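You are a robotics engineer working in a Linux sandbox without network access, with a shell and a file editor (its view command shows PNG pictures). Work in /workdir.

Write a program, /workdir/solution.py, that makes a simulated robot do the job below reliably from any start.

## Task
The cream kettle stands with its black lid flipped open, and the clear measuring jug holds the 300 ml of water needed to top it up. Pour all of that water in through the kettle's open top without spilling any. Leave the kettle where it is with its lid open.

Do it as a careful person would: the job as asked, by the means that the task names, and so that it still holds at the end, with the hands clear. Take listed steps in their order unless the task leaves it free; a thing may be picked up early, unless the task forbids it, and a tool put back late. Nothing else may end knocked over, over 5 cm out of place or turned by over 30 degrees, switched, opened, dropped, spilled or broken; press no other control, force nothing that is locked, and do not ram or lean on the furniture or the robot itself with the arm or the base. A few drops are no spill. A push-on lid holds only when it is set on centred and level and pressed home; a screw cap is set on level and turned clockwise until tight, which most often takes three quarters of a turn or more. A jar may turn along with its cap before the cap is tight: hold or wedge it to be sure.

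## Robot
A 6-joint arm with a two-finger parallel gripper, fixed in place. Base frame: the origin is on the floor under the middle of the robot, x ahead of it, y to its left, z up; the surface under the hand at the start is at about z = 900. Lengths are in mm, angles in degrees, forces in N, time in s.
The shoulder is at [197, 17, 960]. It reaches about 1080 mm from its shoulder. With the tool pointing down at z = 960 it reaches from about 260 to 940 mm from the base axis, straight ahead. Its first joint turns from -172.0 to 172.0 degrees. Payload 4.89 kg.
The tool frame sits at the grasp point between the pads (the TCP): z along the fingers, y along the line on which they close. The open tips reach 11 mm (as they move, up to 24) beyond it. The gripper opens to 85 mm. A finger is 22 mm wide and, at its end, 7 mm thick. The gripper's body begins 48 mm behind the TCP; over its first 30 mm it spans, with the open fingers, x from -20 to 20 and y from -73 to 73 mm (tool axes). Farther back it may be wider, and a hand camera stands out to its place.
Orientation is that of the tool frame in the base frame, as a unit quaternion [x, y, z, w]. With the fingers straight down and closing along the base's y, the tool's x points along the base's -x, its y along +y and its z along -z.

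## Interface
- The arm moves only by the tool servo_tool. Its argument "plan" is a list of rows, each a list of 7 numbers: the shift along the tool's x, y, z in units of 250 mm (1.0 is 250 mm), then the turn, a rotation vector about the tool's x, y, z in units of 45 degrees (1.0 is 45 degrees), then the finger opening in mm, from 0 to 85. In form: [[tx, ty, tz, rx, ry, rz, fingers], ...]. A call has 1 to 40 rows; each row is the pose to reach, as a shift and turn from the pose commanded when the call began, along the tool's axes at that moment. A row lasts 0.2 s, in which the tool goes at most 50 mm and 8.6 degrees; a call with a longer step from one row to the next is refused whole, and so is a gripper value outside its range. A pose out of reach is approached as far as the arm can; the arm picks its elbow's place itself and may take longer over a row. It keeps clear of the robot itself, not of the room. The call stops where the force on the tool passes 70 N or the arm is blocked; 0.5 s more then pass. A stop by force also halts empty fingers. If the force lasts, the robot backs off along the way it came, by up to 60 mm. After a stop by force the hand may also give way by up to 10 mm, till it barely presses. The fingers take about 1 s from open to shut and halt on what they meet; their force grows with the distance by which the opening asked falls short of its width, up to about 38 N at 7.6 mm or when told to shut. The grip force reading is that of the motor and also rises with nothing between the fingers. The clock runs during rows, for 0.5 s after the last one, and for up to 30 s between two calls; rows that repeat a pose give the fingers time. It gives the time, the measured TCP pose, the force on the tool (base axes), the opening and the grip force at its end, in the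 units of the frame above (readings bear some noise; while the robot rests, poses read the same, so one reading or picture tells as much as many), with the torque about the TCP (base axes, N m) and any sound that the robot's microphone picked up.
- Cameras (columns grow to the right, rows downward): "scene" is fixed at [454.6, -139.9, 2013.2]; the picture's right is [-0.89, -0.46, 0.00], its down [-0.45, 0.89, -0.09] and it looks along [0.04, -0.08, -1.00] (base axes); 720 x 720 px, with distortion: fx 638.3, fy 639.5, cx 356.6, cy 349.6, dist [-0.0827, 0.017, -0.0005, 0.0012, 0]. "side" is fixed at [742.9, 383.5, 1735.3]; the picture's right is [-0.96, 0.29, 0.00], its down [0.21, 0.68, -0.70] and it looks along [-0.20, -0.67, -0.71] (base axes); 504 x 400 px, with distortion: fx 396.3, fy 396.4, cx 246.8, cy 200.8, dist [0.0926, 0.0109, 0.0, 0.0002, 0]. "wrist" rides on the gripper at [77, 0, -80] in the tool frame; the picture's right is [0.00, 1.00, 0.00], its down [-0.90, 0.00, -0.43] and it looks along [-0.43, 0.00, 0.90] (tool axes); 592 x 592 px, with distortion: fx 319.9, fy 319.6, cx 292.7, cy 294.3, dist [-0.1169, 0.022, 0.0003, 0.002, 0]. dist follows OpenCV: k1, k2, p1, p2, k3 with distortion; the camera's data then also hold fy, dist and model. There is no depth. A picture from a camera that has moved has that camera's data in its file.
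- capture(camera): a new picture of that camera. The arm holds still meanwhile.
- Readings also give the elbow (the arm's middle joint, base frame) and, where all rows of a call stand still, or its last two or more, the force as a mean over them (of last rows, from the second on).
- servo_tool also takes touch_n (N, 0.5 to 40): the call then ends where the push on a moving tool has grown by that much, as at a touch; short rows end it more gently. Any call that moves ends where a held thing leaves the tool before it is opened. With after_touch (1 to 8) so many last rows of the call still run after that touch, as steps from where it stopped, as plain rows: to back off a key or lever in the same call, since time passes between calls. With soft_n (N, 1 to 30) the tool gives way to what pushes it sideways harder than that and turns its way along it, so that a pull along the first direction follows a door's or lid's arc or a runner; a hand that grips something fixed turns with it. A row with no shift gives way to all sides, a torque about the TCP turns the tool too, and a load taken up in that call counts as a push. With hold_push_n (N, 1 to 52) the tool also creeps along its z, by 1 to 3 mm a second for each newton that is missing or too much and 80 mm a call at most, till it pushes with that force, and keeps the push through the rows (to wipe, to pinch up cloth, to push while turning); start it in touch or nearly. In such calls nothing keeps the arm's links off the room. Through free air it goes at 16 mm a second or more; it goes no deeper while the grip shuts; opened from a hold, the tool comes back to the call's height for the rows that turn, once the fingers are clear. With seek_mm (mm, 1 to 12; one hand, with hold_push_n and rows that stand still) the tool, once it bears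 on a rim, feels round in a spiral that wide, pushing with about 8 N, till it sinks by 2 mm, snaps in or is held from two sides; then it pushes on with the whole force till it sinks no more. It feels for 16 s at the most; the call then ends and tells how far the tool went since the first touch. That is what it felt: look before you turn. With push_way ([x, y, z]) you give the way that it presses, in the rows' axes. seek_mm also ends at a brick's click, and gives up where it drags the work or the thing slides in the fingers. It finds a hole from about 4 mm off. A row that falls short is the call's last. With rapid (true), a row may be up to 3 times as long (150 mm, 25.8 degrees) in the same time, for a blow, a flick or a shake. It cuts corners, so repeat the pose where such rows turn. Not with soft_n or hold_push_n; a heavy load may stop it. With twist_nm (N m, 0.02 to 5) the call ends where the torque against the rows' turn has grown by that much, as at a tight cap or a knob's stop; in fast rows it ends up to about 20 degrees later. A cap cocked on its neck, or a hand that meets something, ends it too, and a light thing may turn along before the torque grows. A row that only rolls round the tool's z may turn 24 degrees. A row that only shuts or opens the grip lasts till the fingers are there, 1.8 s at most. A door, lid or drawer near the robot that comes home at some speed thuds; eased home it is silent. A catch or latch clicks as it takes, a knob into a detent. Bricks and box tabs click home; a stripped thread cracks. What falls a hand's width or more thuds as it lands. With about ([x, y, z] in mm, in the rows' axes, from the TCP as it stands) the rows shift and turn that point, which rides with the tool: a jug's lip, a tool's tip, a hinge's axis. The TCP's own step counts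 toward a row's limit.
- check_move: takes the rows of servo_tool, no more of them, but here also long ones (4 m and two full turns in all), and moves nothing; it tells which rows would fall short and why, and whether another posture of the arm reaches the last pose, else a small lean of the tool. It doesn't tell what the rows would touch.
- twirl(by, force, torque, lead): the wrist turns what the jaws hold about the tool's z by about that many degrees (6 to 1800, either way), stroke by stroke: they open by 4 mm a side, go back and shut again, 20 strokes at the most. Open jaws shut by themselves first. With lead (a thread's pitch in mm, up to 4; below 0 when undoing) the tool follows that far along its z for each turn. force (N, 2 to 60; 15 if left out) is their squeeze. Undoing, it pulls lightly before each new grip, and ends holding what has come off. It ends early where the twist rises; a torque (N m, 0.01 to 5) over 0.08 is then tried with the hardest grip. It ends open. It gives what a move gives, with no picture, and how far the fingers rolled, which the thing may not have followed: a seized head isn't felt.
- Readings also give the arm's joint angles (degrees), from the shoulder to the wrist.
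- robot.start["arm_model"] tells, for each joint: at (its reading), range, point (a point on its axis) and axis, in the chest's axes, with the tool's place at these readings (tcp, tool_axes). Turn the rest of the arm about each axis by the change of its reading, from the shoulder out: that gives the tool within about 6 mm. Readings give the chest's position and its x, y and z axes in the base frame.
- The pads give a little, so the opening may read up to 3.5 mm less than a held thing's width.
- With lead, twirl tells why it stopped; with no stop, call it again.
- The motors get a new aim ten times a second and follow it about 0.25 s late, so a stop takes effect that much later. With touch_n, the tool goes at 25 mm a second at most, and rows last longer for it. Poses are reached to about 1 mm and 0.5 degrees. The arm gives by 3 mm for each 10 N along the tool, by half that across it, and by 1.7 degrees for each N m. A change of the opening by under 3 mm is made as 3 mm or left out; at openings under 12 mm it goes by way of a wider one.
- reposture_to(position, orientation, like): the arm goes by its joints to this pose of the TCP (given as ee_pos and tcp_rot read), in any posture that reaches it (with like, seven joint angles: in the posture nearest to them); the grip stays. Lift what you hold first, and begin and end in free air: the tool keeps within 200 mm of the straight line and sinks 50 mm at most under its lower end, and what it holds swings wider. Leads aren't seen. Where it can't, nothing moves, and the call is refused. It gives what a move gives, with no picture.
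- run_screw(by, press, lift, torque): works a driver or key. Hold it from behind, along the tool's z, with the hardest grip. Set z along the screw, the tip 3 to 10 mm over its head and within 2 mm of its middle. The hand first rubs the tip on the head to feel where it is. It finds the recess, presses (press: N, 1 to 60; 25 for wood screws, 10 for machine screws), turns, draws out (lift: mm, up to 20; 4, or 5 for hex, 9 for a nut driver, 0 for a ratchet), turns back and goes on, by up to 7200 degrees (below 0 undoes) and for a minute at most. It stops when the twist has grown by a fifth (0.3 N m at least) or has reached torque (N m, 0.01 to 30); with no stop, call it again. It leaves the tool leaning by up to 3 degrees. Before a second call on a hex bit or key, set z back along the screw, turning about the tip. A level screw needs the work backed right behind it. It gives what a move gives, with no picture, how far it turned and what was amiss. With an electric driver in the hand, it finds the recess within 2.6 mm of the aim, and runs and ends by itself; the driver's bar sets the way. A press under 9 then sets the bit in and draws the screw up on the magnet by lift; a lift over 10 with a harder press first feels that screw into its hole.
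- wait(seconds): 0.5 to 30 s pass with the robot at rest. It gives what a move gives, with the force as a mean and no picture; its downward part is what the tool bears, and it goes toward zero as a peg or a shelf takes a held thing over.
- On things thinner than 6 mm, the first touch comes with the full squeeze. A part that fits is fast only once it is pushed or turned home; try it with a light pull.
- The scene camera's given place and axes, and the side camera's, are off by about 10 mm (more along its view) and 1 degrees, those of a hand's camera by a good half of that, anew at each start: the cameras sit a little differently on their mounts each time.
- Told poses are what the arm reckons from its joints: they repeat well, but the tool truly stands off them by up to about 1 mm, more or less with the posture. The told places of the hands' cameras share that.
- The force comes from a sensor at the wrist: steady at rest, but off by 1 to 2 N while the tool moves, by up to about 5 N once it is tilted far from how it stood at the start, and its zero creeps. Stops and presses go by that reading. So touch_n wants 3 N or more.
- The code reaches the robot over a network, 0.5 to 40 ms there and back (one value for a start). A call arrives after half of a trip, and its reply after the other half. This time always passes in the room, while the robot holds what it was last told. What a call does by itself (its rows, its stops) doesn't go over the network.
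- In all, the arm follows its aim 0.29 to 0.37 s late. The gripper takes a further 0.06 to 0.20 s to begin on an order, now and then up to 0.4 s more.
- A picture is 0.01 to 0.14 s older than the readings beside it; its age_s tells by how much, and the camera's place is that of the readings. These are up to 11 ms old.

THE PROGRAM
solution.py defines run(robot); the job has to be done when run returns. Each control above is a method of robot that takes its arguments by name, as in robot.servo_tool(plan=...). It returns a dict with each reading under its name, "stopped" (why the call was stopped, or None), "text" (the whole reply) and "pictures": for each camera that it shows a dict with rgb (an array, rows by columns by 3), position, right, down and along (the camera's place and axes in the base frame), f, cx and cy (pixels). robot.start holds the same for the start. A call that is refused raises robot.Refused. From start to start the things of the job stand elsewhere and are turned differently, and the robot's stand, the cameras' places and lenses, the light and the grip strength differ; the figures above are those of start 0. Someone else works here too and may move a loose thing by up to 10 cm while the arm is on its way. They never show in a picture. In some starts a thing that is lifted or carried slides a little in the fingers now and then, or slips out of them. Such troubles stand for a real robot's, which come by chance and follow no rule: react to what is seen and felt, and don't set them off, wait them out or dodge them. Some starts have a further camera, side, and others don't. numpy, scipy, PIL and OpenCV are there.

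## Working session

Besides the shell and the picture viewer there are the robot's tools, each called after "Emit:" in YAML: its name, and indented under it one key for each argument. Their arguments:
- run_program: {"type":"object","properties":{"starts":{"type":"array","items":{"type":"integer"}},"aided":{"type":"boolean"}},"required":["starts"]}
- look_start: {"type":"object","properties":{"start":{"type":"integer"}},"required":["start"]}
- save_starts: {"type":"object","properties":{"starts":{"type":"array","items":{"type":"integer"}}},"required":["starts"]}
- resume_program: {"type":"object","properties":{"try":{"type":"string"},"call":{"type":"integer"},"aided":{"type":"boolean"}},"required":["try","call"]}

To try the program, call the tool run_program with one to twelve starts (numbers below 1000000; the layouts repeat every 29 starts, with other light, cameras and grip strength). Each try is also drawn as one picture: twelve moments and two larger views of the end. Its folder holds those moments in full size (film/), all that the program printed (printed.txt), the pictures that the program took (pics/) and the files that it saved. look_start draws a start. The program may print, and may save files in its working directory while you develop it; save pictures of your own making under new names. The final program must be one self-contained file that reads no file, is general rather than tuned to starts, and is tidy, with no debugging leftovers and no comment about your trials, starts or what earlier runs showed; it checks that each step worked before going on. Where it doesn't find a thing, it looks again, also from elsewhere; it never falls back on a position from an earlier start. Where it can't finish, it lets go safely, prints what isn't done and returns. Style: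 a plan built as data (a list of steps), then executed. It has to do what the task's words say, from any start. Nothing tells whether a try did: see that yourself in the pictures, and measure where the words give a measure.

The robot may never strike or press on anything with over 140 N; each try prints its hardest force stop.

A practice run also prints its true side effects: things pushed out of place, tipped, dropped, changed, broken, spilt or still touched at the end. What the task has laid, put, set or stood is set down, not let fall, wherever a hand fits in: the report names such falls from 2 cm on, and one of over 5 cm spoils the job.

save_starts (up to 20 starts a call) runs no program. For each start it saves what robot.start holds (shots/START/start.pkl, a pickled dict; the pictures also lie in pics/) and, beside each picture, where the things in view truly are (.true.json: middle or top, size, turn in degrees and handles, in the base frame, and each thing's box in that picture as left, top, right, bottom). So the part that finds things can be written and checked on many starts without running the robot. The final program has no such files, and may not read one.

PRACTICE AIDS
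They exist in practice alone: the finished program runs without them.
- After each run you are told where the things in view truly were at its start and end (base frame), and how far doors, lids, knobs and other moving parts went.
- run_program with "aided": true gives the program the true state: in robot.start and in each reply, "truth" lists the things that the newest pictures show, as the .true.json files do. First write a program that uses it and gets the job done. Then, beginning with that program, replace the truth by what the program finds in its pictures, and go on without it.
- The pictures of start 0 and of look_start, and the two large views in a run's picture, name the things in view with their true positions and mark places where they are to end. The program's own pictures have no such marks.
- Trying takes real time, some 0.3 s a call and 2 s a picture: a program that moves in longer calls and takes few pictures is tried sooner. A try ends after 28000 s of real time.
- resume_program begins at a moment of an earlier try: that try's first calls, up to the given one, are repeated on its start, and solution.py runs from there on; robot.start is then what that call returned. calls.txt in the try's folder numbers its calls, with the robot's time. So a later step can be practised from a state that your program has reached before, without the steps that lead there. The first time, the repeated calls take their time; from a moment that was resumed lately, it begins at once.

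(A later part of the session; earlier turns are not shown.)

Emit:
run_program:
  starts: [100,101,102,103,104,105,106,107,108,109,110,111]
  aided: true

```text
start 100: the program ran to its end; ended at 251 s after 83 calls; force stops 0; side effects: none; picture: runs/012_start100/film.png
truly, at the start (base frame, mm): measuring jug middle [586.0, -87.0, 972.0], turned -46.0 degrees; kettle middle [722.0, -268.0, 1014.0], turned 45.0 degrees
truly, at the end (base frame, mm): measuring jug middle [592.0, -88.0, 972.0], turned -45.0 degrees; kettle middle [722.0, -268.0, 1014.0], turned 45.0 degrees; mug middle [410.0, -198.0, 947.0], turned -115.0 degrees
truly, parts that move: kettle lid turns from 0 (shut) to 82 (open) degrees: 82 at the start, 81.8 to 82 on the way, 81.8 at the end; toaster browning dial turns from 0 (shut) to 250 (open) degrees: 100 at the start, 100 to 100 on the way, 100 at the end; toaster lever slides from 0 (shut) to 76 (open) mm: -0 at the start, -0 to -0 on the way, -0 at the end; toaster cancel button slides from 0 (shut) to 2 (open) mm: -0 at the start, -0 to -0 on the way, -0 at the end; kettle switch turns from 0 (shut) to 14 (open) degrees: 0 at the start, 0 to 0 on the way, 0 at the end
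Done: the water is in the kettle.

start 101: the program ran to its end; ended at 275 s after 85 calls; force stops 0; side effects: none; picture: runs/012_start101/film.png
truly, at the start (base frame, mm): measuring jug middle [529.0, -4.0, 972.0], turned 142.0 degrees; kettle middle [754.0, -215.0, 1014.0], turned 45.0 degrees; mug middle [442.0, -145.0, 947.0], turned -115.0 degrees
truly, at the end (base frame, mm): measuring jug middle [529.0, -5.0, 972.0], turned 141.0 degrees; kettle middle [754.0, -215.0, 1014.0], turned 45.0 degrees; mug middle [442.0, -145.0, 947.0], turned -115.0 degrees; kettle lid middle [769.0, -199.0, 1172.0], turned to 81.8 degrees (shut 0.0, open 82.0)
truly, parts that move: kettle lid turns from 0 (shut) to 82 (open) degrees: 82 at the start, 81.8 to 82 on the way, 81.8 at the end; toaster browning dial turns from 0 (shut) to 250 (open) degrees: 100 at the start, 100 to 100 on the way, 100 at the end; toaster lever slides from 0 (shut) to 76 (open) mm: -0 at the start, -0 to -0 on the way, -0 at the end; toaster cancel button slides from 0 (shut) to 2 (open) mm: -0 at the start, -0 to -0 on the way, -0 at the end; microwave timer dial turns from 0 (shut) to 300 (open) degrees: 0 at the start, 0 to 0 on the way, 0 at the end; kettle switch turns from 0 (shut) to 14 (open) degrees: 0 at the start, 0 to 0 on the way, 0 at the end; microwave power dial turns from 0 (shut) to 180 (open) degrees: 180 at the start, 180 to 180 on the way, 180 at the end
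Done: the water is in the kettle.

start 102: the program ran to its end; ended at 279 s after 85 calls; force stops 0; side effects: none; picture: runs/012_start102/film.png
truly, at the start (base frame, mm): measuring jug middle [538.0, -263.0, 972.0], turned -112.0 degrees; kettle middle [777.0, -142.0, 1014.0], turned 45.0 degrees; mug middle [281.0, -256.0, 947.0], turned -165.0 degrees
truly, at the end (base frame, mm): measuring jug middle [539.0, -261.0, 972.0], turned -111.0 degrees; kettle middle [777.0, -142.0, 1014.0], turned 45.0 degrees; mug middle [465.0, -73.0, 947.0], turned -115.0 degrees; mug middle [373.0, -165.0, 947.0], turned -140.0 degrees; kettle lid middle [792.0, -126.0, 1172.0], turned to 81.8 degrees (shut 0.0, open 82.0)
truly, parts that move: kettle lid turns from 0 (shut) to 82 (open) degrees: 82 at the start, 81.8 to 82 on the way, 81.8 at the end; toaster browning dial turns from 0 (shut) to 250 (open) degrees: 100 at the start, 100 to 100 on the way, 100 at the end; toaster lever slides from 0 (shut) to 76 (open) mm: -0 at the start, -0 to -0 on the way, -0 at the end; kettle switch turns from 0 (shut) to 14 (open) degrees: 0 at the start, 0 to 0 on the way, 0 at the end; toaster cancel button slides from 0 (shut) to 2 (open) mm: -0 at the start, -0 to -0 on the way, -0 at the end
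Done: the water is in the kettle.

start 103: the program ran to its end; ended at 258 s after 83 calls; force stops 0; side effects: none; picture: runs/012_start103/film.png
truly, at the start (base frame, mm): measuring jug middle [634.0, 53.0, 972.0], turned 39.0 degrees; kettle middle [779.0, -169.0, 1014.0], turned 45.0 degrees
truly, at the end (base frame, mm): measuring jug middle [631.0, 56.0, 972.0], turned 37.0 degrees; kettle middle [779.0, -169.0, 1014.0], turned 45.0 degrees; mug middle [467.0, -99.0, 947.0], turned -115.0 degrees; mug middle [374.0, -190.0, 947.0], turned -140.0 degrees; kettle lid middle [794.0, -153.0, 1172.0], turned to 81.8 degrees (shut 0.0, open 82.0)
truly, parts that move: kettle lid turns from 0 (shut) to 82 (open) degrees: 82 at the start, 81.8 to 82 on the way, 81.8 at the end; toaster browning dial turns from 0 (shut) to 250 (open) degrees: 100 at the start, 100 to 100 on the way, 100 at the end; toaster lever slides from 0 (shut) to 76 (open) mm: -0 at the start, -0 to -0 on the way, -0 at the end; toaster cancel button slides from 0 (shut) to 2 (open) mm: -0 at the start, -0 to -0 on the way, -0 at the end; microwave power dial turns from 0 (shut) to 180 (open) degrees: 180 at the start, 180 to 180 on the way, 180 at the end; kettle switch turns from 0 (shut) to 14 (open) degrees: 0 at the start, 0 to 0 on the way, 0 at the end
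Done: the water is in the kettle.

start 104: the program ran to its end; ended at 252 s after 87 calls; force stops 0; side effects: none; picture: runs/012_start104/film.png
truly, at the start (base frame, mm): measuring jug middle [708.0, -4.0, 972.0], turned -47.0 degrees; kettle middle [832.0, -222.0, 1014.0], turned 45.0 degrees
truly, at the end (base frame, mm): measuring jug middle [705.0, -4.0, 972.0], turned -46.0 degrees; kettle middle [832.0, -222.0, 1014.0], turned 45.0 degrees; mug middle [520.0, -152.0, 947.0], turned -115.0 degrees
truly, parts that move: kettle lid turns from 0 (shut) to 82 (open) degrees: 82 at the start, 81.8 to 82 on the way, 81.8 at the end; toaster browning dial turns from 0 (shut) to 250 (open) degrees: 100 at the start, 100 to 100 on the way, 100 at the end; toaster lever slides from 0 (shut) to 76 (open) mm: -0 at the start, -0 to -0 on the way, -0 at the end; toaster cancel button slides from 0 (shut) to 2 (open) mm: -0 at the start, -0 to -0 on the way, -0 at the end; kettle switch turns from 0 (shut) to 14 (open) degrees: 0 at the start, 0 to 0 on the way, 0 at the end
Done: the water is in the kettle.

start 105: the program ran to its end; ended at 155 s after 51 calls; force stops 0; side effects: none; picture: runs/012_start105/film.png
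truly, at the start (base frame, mm): measuring jug middle [611.0, -38.0, 972.0], turned -140.0 degrees; kettle middle [809.0, -251.0, 1014.0], turned 45.0 degrees
truly, at the end (base frame, mm): measuring jug middle [610.0, -34.0, 972.0], turned -136.0 degrees; kettle middle [809.0, -251.0, 1014.0], turned 45.0 degrees; mug middle [497.0, -182.0, 947.0], turned -115.0 degrees
truly, parts that move: kettle lid turns from 0 (shut) to 82 (open) degrees: 82 at the start, 81.8 to 82 on the way, 81.8 at the end; toaster browning dial turns from 0 (shut) to 250 (open) degrees: 100 at the start, 100 to 100 on the way, 100 at the end; toaster lever slides from 0 (shut) to 76 (open) mm: -0 at the start, -0 to -0 on the way, -0 at the end; toaster cancel button slides from 0 (shut) to 2 (open) mm: -0 at the start, -0 to -0 on the way, -0 at the end; kettle switch turns from 0 (shut) to 14 (open) degrees: 0 at the start, 0 to 0 on the way, 0 at the end
Done: the water is in the kettle.

start 106: the program ran to its end; ended at 247 s after 83 calls; force stops 0; side effects: none; picture: runs/012_start106/film.png
truly, at the start (base frame, mm): measuring jug middle [582.0, 24.0, 972.0], turned -42.0 degrees; kettle middle [768.0, -152.0, 1014.0], turned 45.0 degrees; mug middle [456.0, -82.0, 947.0], turned -115.0 degrees; mug middle [364.0, -174.0, 947.0], turned -140.0 degrees; kettle lid middle [783.0, -136.0, 1172.0], turned to 82.0 degrees (shut 0.0, open 82.0)
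truly, at the end (base frame, mm): measuring jug middle [580.0, 24.0, 972.0], turned -42.0 degrees; kettle middle [768.0, -152.0, 1014.0], turned 45.0 degrees; mug middle [456.0, -82.0, 947.0], turned -115.0 degrees; kettle lid middle [782.0, -136.0, 1172.0], turned to 81.8 degrees (shut 0.0, open 82.0); mug middle [364.0, -174.0, 947.0], turned -140.0 degrees
truly, parts that move: kettle lid turns from 0 (shut) to 82 (open) degrees: 82 at the start, 81.8 to 82 on the way, 81.8 at the end; toaster browning dial turns from 0 (shut) to 250 (open) degrees: 100 at the start, 100 to 100 on the way, 100 at the end; toaster lever slides from 0 (shut) to 76 (open) mm: -0 at the start, -0 to -0 on the way, -0 at the end; toaster cancel button slides from 0 (shut) to 2 (open) mm: -0 at the start, -0 to -0 on the way, -0 at the end
Done: the water is in the kettle.

start 107: the program ran to its end; ended at 381 s after 137 calls; force stops 0; side effects: none; picture: runs/012_start107/film.png
truly, at the start (base frame, mm): measuring jug middle [567.0, -8.0, 972.0], turned 143.0 degrees; kettle middle [729.0, -191.0, 1014.0], turned 45.0 degrees; mug middle [417.0, -121.0, 947.0], turned -115.0 degrees; kettle lid middle [744.0, -175.0, 1172.0], turned to 82.0 degrees (shut 0.0, open 82.0); mug middle [325.0, -213.0, 947.0], turned -140.0 degrees
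truly, at the end (base frame, mm): measuring jug middle [473.0, 10.0, 972.0], turned -123.0 degrees; kettle middle [729.0, -191.0, 1014.0], turned 45.0 degrees; mug middle [417.0, -121.0, 947.0], turned -116.0 degrees; kettle lid middle [744.0, -175.0, 1172.0], turned to 81.8 degrees (shut 0.0, open 82.0)
truly, parts that move: kettle lid turns from 0 (shut) to 82 (open) degrees: 82 at the start, 81.8 to 82 on the way, 81.8 at the end; toaster browning dial turns from 0 (shut) to 250 (open) degrees: 100 at the start, 100 to 100 on the way, 100 at the end; toaster lever slides from 0 (shut) to 76 (open) mm: -0 at the start, -0 to -0 on the way, -0 at the end; toaster cancel button slides from 0 (shut) to 2 (open) mm: -0 at the start, -0 to -0 on the way, -0 at the end; kettle switch turns from 0 (shut) to 14 (open) degrees: 0 at the start, 0 to 0 on the way, 0 at the end
Couldn't swivel the jug back: the handle isn't between the fingers.
Couldn't swivel the jug back: there is no room to swivel the jug back.
Couldn't swivel the jug back: there is no room to swivel the jug back.
Couldn't swivel the jug back: there is no room to swivel the jug back.
Couldn't swivel the jug back: there is no room to swivel the jug back.
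Not done: swivel the jug back; take the hand clear.

start 108: the program ran to its end; ended at 436 s after 134 calls; force stops 0; side effects: mixing jug tipped; picture: runs/012_start108/film.png
truly, at the start (base frame, mm): measuring jug middle [572.0, -44.0, 972.0], turned -37.0 degrees; kettle middle [801.0, -262.0, 1014.0], turned 45.0 degrees; mug middle [489.0, -192.0, 947.0], turned -115.0 degrees; mug middle [398.0, -285.0, 947.0], turned -140.0 degrees
truly, at the end (base frame, mm): measuring jug middle [340.0, -28.0, 48.0], turned 78.0 degrees; kettle middle [801.0, -262.0, 1014.0], turned 45.0 degrees; mug middle [489.0, -192.0, 947.0], turned -115.0 degrees
truly, parts that move: kettle lid turns from 0 (shut) to 82 (open) degrees: 82 at the start, 82 to 82 on the way, 82 at the end; toaster browning dial turns from 0 (shut) to 250 (open) degrees: 100 at the start, 100 to 100 on the way, 100 at the end; toaster lever slides from 0 (shut) to 76 (open) mm: -0 at the start, -0 to -0 on the way, -0 at the end; toaster cancel button slides from 0 (shut) to 2 (open) mm: -0 at the start, -0 to -0 on the way, -0 at the end; kettle switch turns from 0 (shut) to 14 (open) degrees: 0 at the start, 0 to 0 on the way, 0 at the end
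Couldn't set the jug down: the jug isn't where it was.
Couldn't find the jug and the kettle: the jug wasn't found.
Couldn't find the jug and the kettle: the jug wasn't found.
Couldn't find the jug and the kettle: the jug wasn't found.
Couldn't find the jug and the kettle: the jug wasn't found.
Not done: find the jug and the kettle; swivel the jug's handle within reach; take the jug by its handle; lift and weigh the jug; bring the jug to the kettle; pour the water into the kettle; set the jug down; see that the jug is empty; swivel the jug back; take the hand clear.

start 109: the program ran to its end; ended at 379 s after 122 calls; force stops 0; side effects: none; picture: runs/012_start109/film.png
truly, at the start (base frame, mm): measuring jug middle [681.0, -207.0, 972.0], turned 135.0 degrees; kettle middle [846.0, -307.0, 1014.0], turned 45.0 degrees
truly, at the end (base frame, mm): measuring jug middle [682.0, -209.0, 972.0], turned 135.0 degrees; kettle middle [846.0, -307.0, 1014.0], turned 45.0 degrees
truly, parts that move: kettle lid turns from 0 (shut) to 82 (open) degrees: 82 at the start, 82 to 82 on the way, 82 at the end; toaster lever slides from 0 (shut) to 76 (open) mm: -0 at the start, -0 to -0 on the way, -0 at the end; toaster browning dial turns from 0 (shut) to 250 (open) degrees: 100 at the start, 100 to 100 on the way, 100 at the end; toaster cancel button slides from 0 (shut) to 2 (open) mm: -0 at the start, -0 to -0 on the way, -0 at the end; kettle switch turns from 0 (shut) to 14 (open) degrees: 0 at the start, 0 to 0 on the way, 0 at the end
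Couldn't swivel the jug's handle within reach: the jug isn't where it was.
Couldn't swivel the jug's handle within reach: the jug isn't where it was.
Done: the water is in the kettle.

start 110: the program ran to its end; ended at 424 s after 132 calls; force stops 0; side effects: mixing jug tipped; picture: runs/012_start110/film.png
truly, at the start (base frame, mm): measuring jug middle [682.0, 56.0, 972.0], turned 136.0 degrees; kettle middle [816.0, -174.0, 1014.0], turned 45.0 degrees; mug middle [504.0, -104.0, 947.0], turned -115.0 degrees; mug middle [413.0, -196.0, 947.0], turned -140.0 degrees; kettle lid middle [831.0, -158.0, 1172.0], turned to 82.0 degrees (shut 0.0, open 82.0)
truly, at the end (base frame, mm): measuring jug middle [-46.0, 795.0, 48.0], turned -94.0 degrees; kettle middle [816.0, -174.0, 1014.0], turned 45.0 degrees; mug middle [504.0, -104.0, 947.0], turned -115.0 degrees; mug middle [413.0, -196.0, 947.0], turned -140.0 degrees
truly, parts that move: kettle lid turns from 0 (shut) to 82 (open) degrees: 82 at the start, 82 to 82 on the way, 82 at the end; toaster browning dial turns from 0 (shut) to 250 (open) degrees: 100 at the start, 100 to 100 on the way, 100 at the end; toaster lever slides from 0 (shut) to 76 (open) mm: -0 at the start, -0 to -0 on the way, -0 at the end; toaster cancel button slides from 0 (shut) to 2 (open) mm: -0 at the start, -0 to -0 on the way, -0 at the end; kettle switch turns from 0 (shut) to 14 (open) degrees: 0 at the start, 0 to 0 on the way, 0 at the end
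Couldn't set the jug down: the jug isn't where it was.
Couldn't find the jug and the kettle: the jug wasn't found.
Couldn't find the jug and the kettle: the jug wasn't found.
Couldn't find the jug and the kettle: the jug wasn't found.
Couldn't find the jug and the kettle: the jug wasn't found.
Not done: find the jug and the kettle; swivel the jug's handle within reach; take the jug by its handle; lift and weigh the jug; bring the jug to the kettle; pour the water into the kettle; set the jug down; see that the jug is empty; swivel the jug back; take the hand clear.

start 111: the program ran to its end; ended at 241 s after 79 calls; force stops 0; side effects: none; picture: runs/012_start111/film.png
truly, at the start (base frame, mm): measuring jug middle [629.0, -109.0, 972.0], turned -84.0 degrees; kettle middle [775.0, -285.0, 1014.0], turned 45.0 degrees; mug middle [463.0, -216.0, 947.0], turned -115.0 degrees; mug middle [371.0, -309.0, 947.0], turned -140.0 degrees
truly, at the end (base frame, mm): measuring jug middle [631.0, -110.0, 972.0], turned -84.0 degrees; kettle middle [775.0, -286.0, 1014.0], turned 45.0 degrees; mug middle [463.0, -216.0, 947.0], turned -115.0 degrees
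truly, parts that move: kettle lid turns from 0 (shut) to 82 (open) degrees: 82 at the start, 81.8 to 82 on the way, 81.8 at the end; toaster browning dial turns from 0 (shut) to 250 (open) degrees: 100 at the start, 100 to 100 on the way, 100 at the end; toaster lever slides from 0 (shut) to 76 (open) mm: -0 at the start, -0 to -0 on the way, -0 at the end; toaster cancel button slides from 0 (shut) to 2 (open) mm: -0 at the start, -0 to -0 on the way, -0 at the end; kettle switch turns from 0 (shut) to 14 (open) degrees: 0 at the start, 0 to 0 on the way, 0 at the end
Done: the water is in the kettle.
```

```bash
cd /workdir && cat > dev/tc.sh <<'E'
# compact trace: tc.sh run from to
awk -v a=$2 -v b=$3 '{ if ($1 ~ /^[0-9]+$/) n=$1; if (n>=a && n<=b) print }' /workdir/runs/$1/trace.txt | sed -E 's/q\[[^]]*\] //; s/, /,/g; s/stopped in row ([0-9]+): the force on the tool changed.*/TOUCH\1/; s/\.0([],])/\1/g' | cut -c1-220
E
sh dev/tc.sh 012_start108 28 75; echo ======; sh dev/tc.sh 012_start110 28 75
```

```text
  28 servo2 t79.5 p[496.7,-67.9,1150.1] F[0.5,0.4,-0.3] M[-0.08,0.06,-0.01] w45.6 jug [551,-15,972] y-136.0 t0 intool [ -4.4  -0.5 170.1] 
STEP take the jug by its handle
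  29 servo11 t82.3 p[429.9,60.3,1300] F[0.2,0.2,0.2] M[-0.03,0.02,0] w23.7 jug [551,-15,972] y-136.0 t0 intool [-45.2 137.1 320.6] 
  30 repos0 t87.8 p[429.6,60.1,1300.5] F[1.9,-1,-1.3] M[-0.05,-0.01,-0.12] w23.7 jug [551,-15,972] y-136.0 t0 intool [-254.2   46.3  239.1] 
  31 servo9 t90.2 p[441.1,-16.8,1149.5] F[1.9,-0.8,-1.4] M[-0.06,-0.02,-0.12] w23.7 jug [551,-15,972] y-136.0 t0 intool [-133.7    0.8  128.4] 
  32 servo22 t96.9 p[440.9,-17.1,1019] F[2.3,-0.9,-1.2] M[-0.04,0.02,-0.15] w23.7 jug [551,-15,972] y-136.0 t0 intool [-11.1   0.5  83.8] 
  fit haze 1 score 0.26 moved [-1.5  4.8 -1. ] err [-1.8  5.5 -0.5]
  34 wait0 t98.5 p[440.9,-17.1,1019.1] F[2.2,-0.9,-0.9] M[-0.02,0.05,-0.15] w23.7 jug [551,-15,972] y-136.0 t0 intool [-11.2   0.5  83.8] 
  35 servo5 t100.2 p[457.5,-30.4,1012.6] F[1.9,-1,-1.2] M[-0.04,0.02,-0.12] w23.7 jug [551,-15,972] y-136.0 t0 intool [-12.    2.4  61.8] 
  36 servo9 t103.2 p[489.6,-64.9,995.5] F[1.8,-1.2,-0.9] M[0.02,0.03,-0.07] w23.7 jug [552,-15,972] y-135.0 t0 intool [-11.5   1.1  13.7] 
  37 servo5 t105.4 p[489.6,-64.9,995.7] F[1.6,-1.6,0] M[0.24,-0.27,-0.07] w9.9 jug [552,-15,973] y-135.0 t0 intool [-11.7   1.2  13.7] 
STEP lift and weigh the jug
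  38 servo13 t108.6 p[490.4,-64.6,1025.4] F[2.1,-1.3,-5.7] M[-0.27,0.34,-0.12] w9.9 jug [553,-16,998] y-135.0 t3 intool [-11.2   0.9  14. ] 
  39 wait0 t110.2 p[490.5,-64.6,1025.4] F[2.1,-1.4,-5.8] M[-0.28,0.32,-0.12] w9.9 jug [553,-16,998] y-135.0 t3 intool [-11.3   1.   13.9] 
STEP bring the jug to the kettle
  40 servo22 t115.2 p[489.7,-65.2,1207.3] F[2.3,-1.8,-6.3] M[-0.31,0.28,-0.09] w9.9 jug [553,-18,1167] y-138.0 t6 intool [-25.1   0.7  16.8] 
  41 servo15 t118.8 p[516.9,-186.6,1207] F[2.4,-1,-6] M[-0.33,0.31,-0.13] w9.9 jug [576,-134,1167] y-133.0 t6 intool [-24.8   0.7  16.8] 
  fit dark 1 score 0.45 moved [ 5.8 -4.1  2.5] err [ 0.8 -5.2  1. ]
STEP pour the water into the kettle
  43 wait0 t120.4 p[516.9,-186.5,1207] F[2.5,-0.9,-6.1] M[-0.34,0.31,-0.16] w9.9 jug [576,-134,1167] y-133.0 t6 intool [-24.7   0.8  16.9] 
  44 servo26 t126.2 p[579.4,-387.5,1266.2] F[1.6,-1.3,-5.3] M[-0.13,0.18,-0.1] w9.9 jug [614,-361,1188] y-134.0 t37 intool [-25.6   0.4  16.6] 
  45 servo15 t129.8 p[659.9,-402.7,1283.6] F[1.7,-1.7,-5.5] M[-0.1,0.11,-0.07] w9.9 jug [686,-387,1199] y-134.0 t47 intool [-24.7   0.   17. ] 
  46 servo40 t138.4 p[691.7,-366.7,1289.5] F[1.9,-1.9,-3.1] M[0.15,0.07,-0.13] w9.9 jug [693,-378,1200] y-136.0 t71 intool [-24.9   0.1  17. ] 
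  47 servo40 t147.1 p[734.6,-318.6,1305.2] F[2.4,-1.8,-1] M[0.14,0,-0.2] w9.6 jug [712,-353,1227] y62.0 t95 intool [-24.4  -0.5  14.6] 
  48 servo17 t151.2 p[755,-295.7,1309.6] F[2.3,-2.2,-0.7] M[0.19,0,-0.17] w9.6 jug [723,-340,1239] y53.0 t104 intool [-23.8  -0.6  14.1] 
  49 wait0 t155.7 p[755,-295.7,1309.3] F[3,-2.3,-0.6] M[0.19,-0.01,-0.23] w9.6 jug [724,-340,1239] y53.0 t104 intool [-23.9  -0.3  14.1] 
  50 servo24 t161.3 p[659.5,-402.2,1283.4] F[2.5,-1.6,-2.1] M[0.01,0.13,-0.17] w9.6 jug [685,-386,1200] y-136.0 t48 intool [-23.9   0.3  15.2] 
  51 servo11 t164.2 p[579.7,-387.4,1266.2] F[2,-1.5,-2.2] M[-0.02,0.1,-0.12] w9.6 jug [615,-360,1189] y-135.0 t38 intool [-23.9   0.5  14.4] 
  52 servo26 t170.0 p[517.3,-186.6,1207.3] F[2.6,-1.6,-2.5] M[-0.07,0.15,-0.12] w9.6 jug [576,-133,1169] y-134.0 t11 intool [-23.6   0.8  14.8] 
  53 wait0 t171.5 p[517.3,-186.6,1207.2] F[2.5,-1.3,-2.7] M[-0.09,0.13,-0.13] w9.6 jug [576,-133,1169] y-134.0 t11 intool [-23.5   0.8  14.8] 
  fit dark 1 score 0.45 moved [ 7.4 -2.9  1. ] err [ 2.5 -4.1 -0.5]
STEP set the jug down
  55 servo15 t175.2 p[489.4,-65.2,1207.5] F[2.2,-1.5,-2.6] M[-0.08,0.14,-0.11] w9.6 jug [553,-17,1169] y-139.0 t11 intool [-23.8   0.7  15.1] 
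  56 servo22 t180.2 p[490,-65,1025.7] F[2.1,-1.1,-2.3] M[-0.07,0.17,-0.11] w9.6 jug [553,-17,987] y-139.0 t11 intool [-24.1   1.3  14.9] 
  57 wait0 t181.7 p[489.9,-65,1025.7] F[2.2,-1.5,-2.1] M[-0.03,0.2,-0.1] w9.6 jug [553,-17,987] y-139.0 t11 intool [-24.    1.2  14.9] 
  58 servo25 t184.2 p[490.1,-65.3,1017.5] F[2.1,-0.7,-1.2] M[-0.03,0.08,-0.16] w9.6 jug [553,-17,980] y-139.0 t10 intool [-23.8   0.6  15.1] TOUCH10
  59 wait0 t185.7 p[489.6,-64.4,1017.8] F[2.3,-1.1,-1.3] M[-0.03,0,-0.14] w9.6 jug [553,-16,980] y-139.0 t10 intool [-23.2   0.8  14.5] 
  60 servo20 t187.2 p[490,-64.6,1016.9] F[2.4,-1.4,-1.4] M[-0.02,0.08,-0.13] w9.6 jug [553,-16,980] y-139.0 t10 intool [-23.3   0.3  14.8] TOUCH5
  61 wait0 t188.8 p[489.9,-64.5,1017.1] F[2,-1.4,-1] M[-0.03,0.03,-0.13] w9.6 jug [553,-16,980] y-139.0 t10 intool [-23.6   1.   14.4] 
  62 servo20 t190.2 p[489.6,-64.4,1016.6] F[2.3,-1.1,0.2] M[-0.01,-0.15,-0.14] w9.6 jug [553,-16,980] y-139.0 t10 intool [-24.    1.   14.7] TOUCH5
  63 wait0 t191.8 p[489.8,-64.4,1016.7] F[2.6,-1.4,-0.9] M[-0.03,-0.11,-0.11] w9.6 jug [553,-16,980] y-139.0 t10 intool [-23.2   1.1  14.3] 
  64 servo19 t193.2 p[489.6,-64.6,1016.5] F[2,-1.6,-1.5] M[-0.05,0.02,-0.08] w9.9 jug [552,-15,980] y-138.0 t9 intool [-23.6   1.4  15.4] TOUCH5
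  65 wait0 t194.7 p[489.6,-64.5,1016.3] F[2.8,-1.3,-1.9] M[-0.06,0.02,-0.15] w9.9 jug [552,-15,980] y-138.0 t9 intool [-23.5   1.4  15.2] 
  66 servo5 t196.7 p[489.6,-64.6,1016.4] F[1.8,-1.4,-1.4] M[-0.02,0.03,-0.13] w24.0 jug [553,-12,973] y-134.0 t0 intool [-31.   -1.7  21.1] 
  67 servo12 t199.8 p[445.2,-17.8,1040.4] F[2.3,-1.7,-2.1] M[-0.04,0.04,-0.12] w24.9 jug [509,8,983] y-155.0 t11 intool [-32.8   9.5  13.3] 
  fit haze 1 score 0.07 moved [-19.3   0.6   2.5] err [-49.5  33.1  21. ]
EXC Setback("the jug isn't where it was")
  69 servo14 t203.3 p[444.9,-17,1149.6] F[2.4,-1.1,-3] M[-0.12,0.09,-0.18] w24.9 jug [488,25,1085] y-140.0 t24 intool [-31.   12.7   7.3] 
  70 servo9 t205.7 p[431.1,60.9,1299.1] F[2.3,-1.4,-3] M[-0.12,0.07,-0.13] w24.9 jug [474,103,1234] y-140.0 t24 intool [-31.3  13.4   8. ] 
STEP find the jug and the kettle
  71 servo2 t207.5 p[431.5,61,1299.4] F[1.6,-1.5,-2.3] M[-0.02,0.09,-0.04] w85.2 jug [457,99,1223] y-127.0 t57 intool [-6.6 -5.3  0.4] 
  72 repos0 t214.6 p[430.3,59.5,1300] F[1.5,0,-0.7] M[0,0.2,0.01] w85.2 jug [346,-13,74] y78.0 t84 intool [ 421.5    7.9 1220.2] 
  73 servo12 t217.6 p[450.9,-157.8,1373.2] F[1.9,0,-0.4] M[0,0.27,0.01] w85.2 jug [340,-28,48] y78.0 t86 intool [ 366.4  217.2 1310. ] 
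  75 servo18 t221.8 p[474.3,-117.1,1360.7] F[0.3,-0.5,0.1] M[0.06,0.05,0.01] w85.2 jug [340,-28,48] y78.0 t86 intool [ 294.   115.5 1324.4] 
======
  28 servo2 t76.1 p[627,-16.8,1150.4] F[-0.2,0,-0.7] M[-0.01,-0.03,-0.03] w46.7 jug [682,34,972] y-137.0 t0 intool [  4.6  -0.  170.4] 
STEP take the jug by its handle
  29 servo13 t79.4 p[429.7,59.9,1299.8] F[0.3,-0.1,-0.1] M[0.02,0.06,0] w23.5 jug [682,34,972] y-137.0 t0 intool [ -85.2 -191.5  319.8] 
  30 repos0 t85.6 p[429.8,60.1,1300.4] F[3,-3.6,2.5] M[0.34,0.46,-0.02] w23.5 jug [682,34,972] y-137.0 t0 intool [-235.5  -86.3  289.2] 
  31 servo11 t88.5 p[572,38.3,1150.1] F[3,-3.9,2.6] M[0.37,0.48,0] w23.5 jug [682,34,972] y-137.0 t0 intool [-132.6    3.8  132.1] 
  32 servo22 t95.3 p[572.2,38.9,1019.8] F[3.7,-3.4,2.7] M[0.37,0.52,-0.11] w23.5 jug [682,34,972] y-137.0 t0 intool [-10.2   3.6  87.4] 
  fit haze 1 score 0.26 moved [ 2.8 -0.2 -1. ] err [-0.2 -2.3 -1. ]
  34 wait0 t96.9 p[572.1,38.9,1019.9] F[3.8,-3.4,2.8] M[0.38,0.54,-0.13] w23.5 jug [682,34,972] y-137.0 t0 intool [-10.3   3.5  87.5] 
  35 servo4 t98.4 p[581.7,25.9,1013.1] F[3.9,-2.7,2.5] M[0.31,0.52,-0.2] w23.5 jug [682,34,972] y-137.0 t0 intool [-9.4  0.8 70.1] 
  36 servo9 t101.5 p[613.3,-9.3,996.3] F[4.1,-3.4,3.2] M[0.41,0.59,-0.17] w23.5 jug [682,34,972] y-137.0 t0 intool [-10.    0.7  19.9] 
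  37 servo5 t103.6 p[613.3,-9.2,996.6] F[4.2,-3.2,4.2] M[0.65,0.19,-0.15] w10.0 jug [682,34,973] y-137.0 t0 intool [-10.4  -0.4  20. ] 
STEP lift and weigh the jug
  38 servo13 t106.9 p[613.3,-9.4,1025.5] F[3.3,-3.6,-2.6] M[0.06,0.78,-0.08] w10.0 jug [682,34,999] y-137.0 t2 intool [-10.3   0.6  19.9] 
  39 wait0 t108.4 p[613.2,-9.7,1025.7] F[3.4,-3.8,-2.5] M[0.08,0.79,-0.07] w10.0 jug [682,33,999] y-137.0 t2 intool [-10.5   0.3  19.8] 
STEP bring the jug to the kettle
  40 servo22 t113.5 p[612.3,-10.2,1207.9] F[4.1,-3.3,-2.6] M[0.07,0.83,-0.2] w10.0 jug [684,29,1173] y-143.0 t5 intool [-17.9   0.1  20.5] 
  41 servo15 t117.2 p[531.7,-93.8,1207.1] F[4.2,-3.5,-2.3] M[0.05,0.84,-0.1] w10.0 jug [599,-47,1172] y-136.0 t4 intool [-18.2   0.8  20.5] 
  fit dark 1 score 0.40 moved [-0.4  1.  -0. ] err [-0.3  4.7 -1. ]
STEP pour the water into the kettle
  43 wait0 t118.8 p[531.8,-93.8,1207.2] F[4.5,-3.6,-2.4] M[0.05,0.85,-0.1] w10.0 jug [599,-47,1172] y-136.0 t4 intool [-18.4   0.8  20.4] 
  44 servo26 t124.7 p[594.9,-294.5,1266.6] F[4.3,-3.1,-2.9] M[0.13,0.58,-0.3] w10.0 jug [635,-273,1189] y-134.0 t38 intool [-22.6   0.4  22.5] 
  45 servo15 t128.4 p[675.9,-308.9,1284.1] F[3.1,-3,-2.3] M[0.22,0.51,-0.21] w10.0 jug [706,-298,1200] y-135.0 t47 intool [-22.7   0.7  22. ] 
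  46 servo40 t137.1 p[707,-273.3,1289.6] F[3.7,-4.1,-0.7] M[0.35,0.36,-0.25] w10.0 jug [713,-290,1201] y-139.0 t71 intool [-22.7   1.1  22.8] 
  47 servo40 t145.8 p[749.5,-224,1305.7] F[4.4,-4.1,1] M[0.28,0.25,-0.35] w10.0 jug [732,-267,1229] y75.0 t95 intool [-23.3   0.9  22.6] 
  48 servo17 t149.9 p[769.6,-201.2,1310.1] F[3.9,-3,1.3] M[0.33,0.22,-0.37] w10.0 jug [744,-254,1242] y59.0 t104 intool [-23.9   0.3  22.7] 
  49 wait0 t154.4 p[769.6,-201.3,1310] F[3.8,-3.1,1.6] M[0.36,0.25,-0.35] w10.0 jug [744,-254,1242] y59.0 t104 intool [-23.9   0.4  22.6] 
  50 servo24 t159.9 p[675.2,-308.8,1284.3] F[3.9,-3.1,1.1] M[0.29,0.5,-0.29] w10.0 jug [705,-298,1200] y-135.0 t48 intool [-23.1   0.4  22. ] 
  51 servo11 t162.8 p[595.2,-294.9,1266.1] F[4.3,-3.5,0.3] M[0.24,0.5,-0.26] w10.0 jug [634,-273,1188] y-134.0 t38 intool [-22.9   1.1  21.4] 
  52 servo26 t168.7 p[531.9,-94,1207.6] F[3.7,-4.3,0.5] M[0.23,0.59,0.03] w10.0 jug [595,-44,1167] y-134.0 t13 intool [-22.7  -0.1  21.2] 
  53 wait0 t170.2 p[531.9,-94.1,1207.6] F[3.6,-4.2,0.5] M[0.24,0.59,0.04] w10.0 jug [595,-44,1167] y-134.0 t13 intool [-22.7  -0.1  21.1] 
  fit dark 1 score 0.40 moved [-0.3  1.1 -0. ] err [-0.2  4.8 -1. ]
STEP set the jug down
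  55 servo15 t174.0 p[613.2,-10.4,1207.8] F[3,-4.1,0.4] M[0.24,0.52,0] w10.0 jug [682,32,1168] y-141.0 t13 intool [-22.8   0.6  21.5] 
  56 servo22 t179.1 p[612.9,-9.6,1025.8] F[4.1,-3.2,1] M[0.25,0.63,-0.19] w10.0 jug [680,35,986] y-141.0 t20 intool [-23.3   0.4  20.2] 
  57 wait0 t180.6 p[613,-9.6,1025.9] F[3.7,-3.2,0.9] M[0.25,0.61,-0.15] w10.0 jug [680,35,986] y-141.0 t20 intool [-23.7  -0.2  19.5] 
  58 servo25 t182.3 p[612.7,-9.6,1024.4] F[3.2,-3.2,1.8] M[0.26,0.4,-0.09] w10.0 jug [680,35,985] y-141.0 t19 intool [-23.2  -0.3  19.4] TOUCH6
  59 wait0 t183.8 p[612.7,-9.6,1024.4] F[3.5,-3.1,1.3] M[0.23,0.41,-0.11] w10.0 jug [680,35,985] y-141.0 t20 intool [-22.9   0.4  20.1] 
  60 servo24 t185.3 p[612.5,-9.8,1024.4] F[2.6,-3.1,2.3] M[0.25,0.42,-0.1] w10.0 jug [680,34,985] y-141.0 t20 intool [-23.1   0.8  19.5] TOUCH5
  61 wait0 t186.8 p[612.6,-9.8,1024.5] F[2.9,-2.9,2] M[0.25,0.43,-0.1] w10.0 jug [680,34,985] y-141.0 t20 intool [-23.    0.1  20.1] 
  62 servo24 t188.3 p[612.9,-9,1023.8] F[3.6,-3.6,2.9] M[0.29,0.32,-0.13] w10.0 jug [680,35,985] y-141.0 t19 intool [-23.5   0.3  19.8] TOUCH5
  63 wait0 t189.8 p[612.7,-9.1,1023.9] F[3.5,-3.2,2.6] M[0.29,0.34,-0.09] w10.0 jug [680,35,985] y-141.0 t19 intool [-23.6   0.1  19.9] 
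  64 servo5 t191.9 p[612.8,-9.1,1023.9] F[3.1,-3.5,1.7] M[0.32,0.45,-0.07] w24.0 jug [672,47,977] y-130.0 t5 intool [-28.7  -2.7  20.3] 
  65 servo12 t195.0 p[569.3,39.5,1047.7] F[4.1,-3.9,1.8] M[0.36,0.54,-0.14] w24.3 jug [634,58,987] y-160.0 t16 intool [-30.2   9.8  12.6] 
  fit haze 1 score 0.08 moved [  3.3 -22.6 -14.5] err [-23.5  11.4   7.5]
EXC Setback("the jug isn't where it was")
  67 servo13 t198.5 p[569.4,39.2,1150] F[3.5,-3.7,1.1] M[0.3,0.57,-0.1] w24.8 jug [613,75,1081] y-146.0 t31 intool [-27.8  12.7   5.6] 
  68 servo11 t201.4 p[432.4,58.9,1301.3] F[3.2,-3.4,0] M[0.19,0.47,-0.09] w25.1 jug [476,94,1232] y-146.0 t31 intool [-28.1  12.5   5.5] 
STEP find the jug and the kettle
  69 servo2 t203.2 p[432.6,58.9,1301.4] F[2.9,-3.1,0.4] M[0.24,0.47,-0.08] w84.8 jug [459,95,1225] y-129.0 t57 intool [-6.3 -5.3  1.4] 
  70 repos0 t208.6 p[430.4,59.6,1300.3] F[-1.4,0,0.5] M[-0.01,-0.17,-0.04] w85.3 jug [-46,795,48] y-94.0 t86 intool [ 508.8  811.8 1191.3] 
  71 servo12 t211.7 p[450.9,-158.3,1373.6] F[-0.4,-0.7,0.6] M[0.09,-0.01,0.01] w85.3 jug [-46,795,48] y-94.0 t86 intool [ 458.  1018.  1281.6] 
  73 servo18 t216.1 p[474.3,-117,1360.5] F[-1.6,-0.4,1.1] M[0.05,-0.21,0] w85.3 jug [-46,795,48] y-94.0 t86 intool [ 871.6  665.8 1266.3] 
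  75 servo14 t219.6 p[488.4,51.1,1373.6] F[0.7,-1.4,0.4] M[0.19,0.11,0.01] w85.3 jug [-46,795,48] y-94.0 t86 intool [1200.5   87.6 1074.2] 
  found kettle 0.52 [ 788.  -192.4] 44 err [-1.3  6.8 -1.5]
  found jug 0.07 [524.4 -96.6] -140 err [863.9 631.2 -45.5]
```

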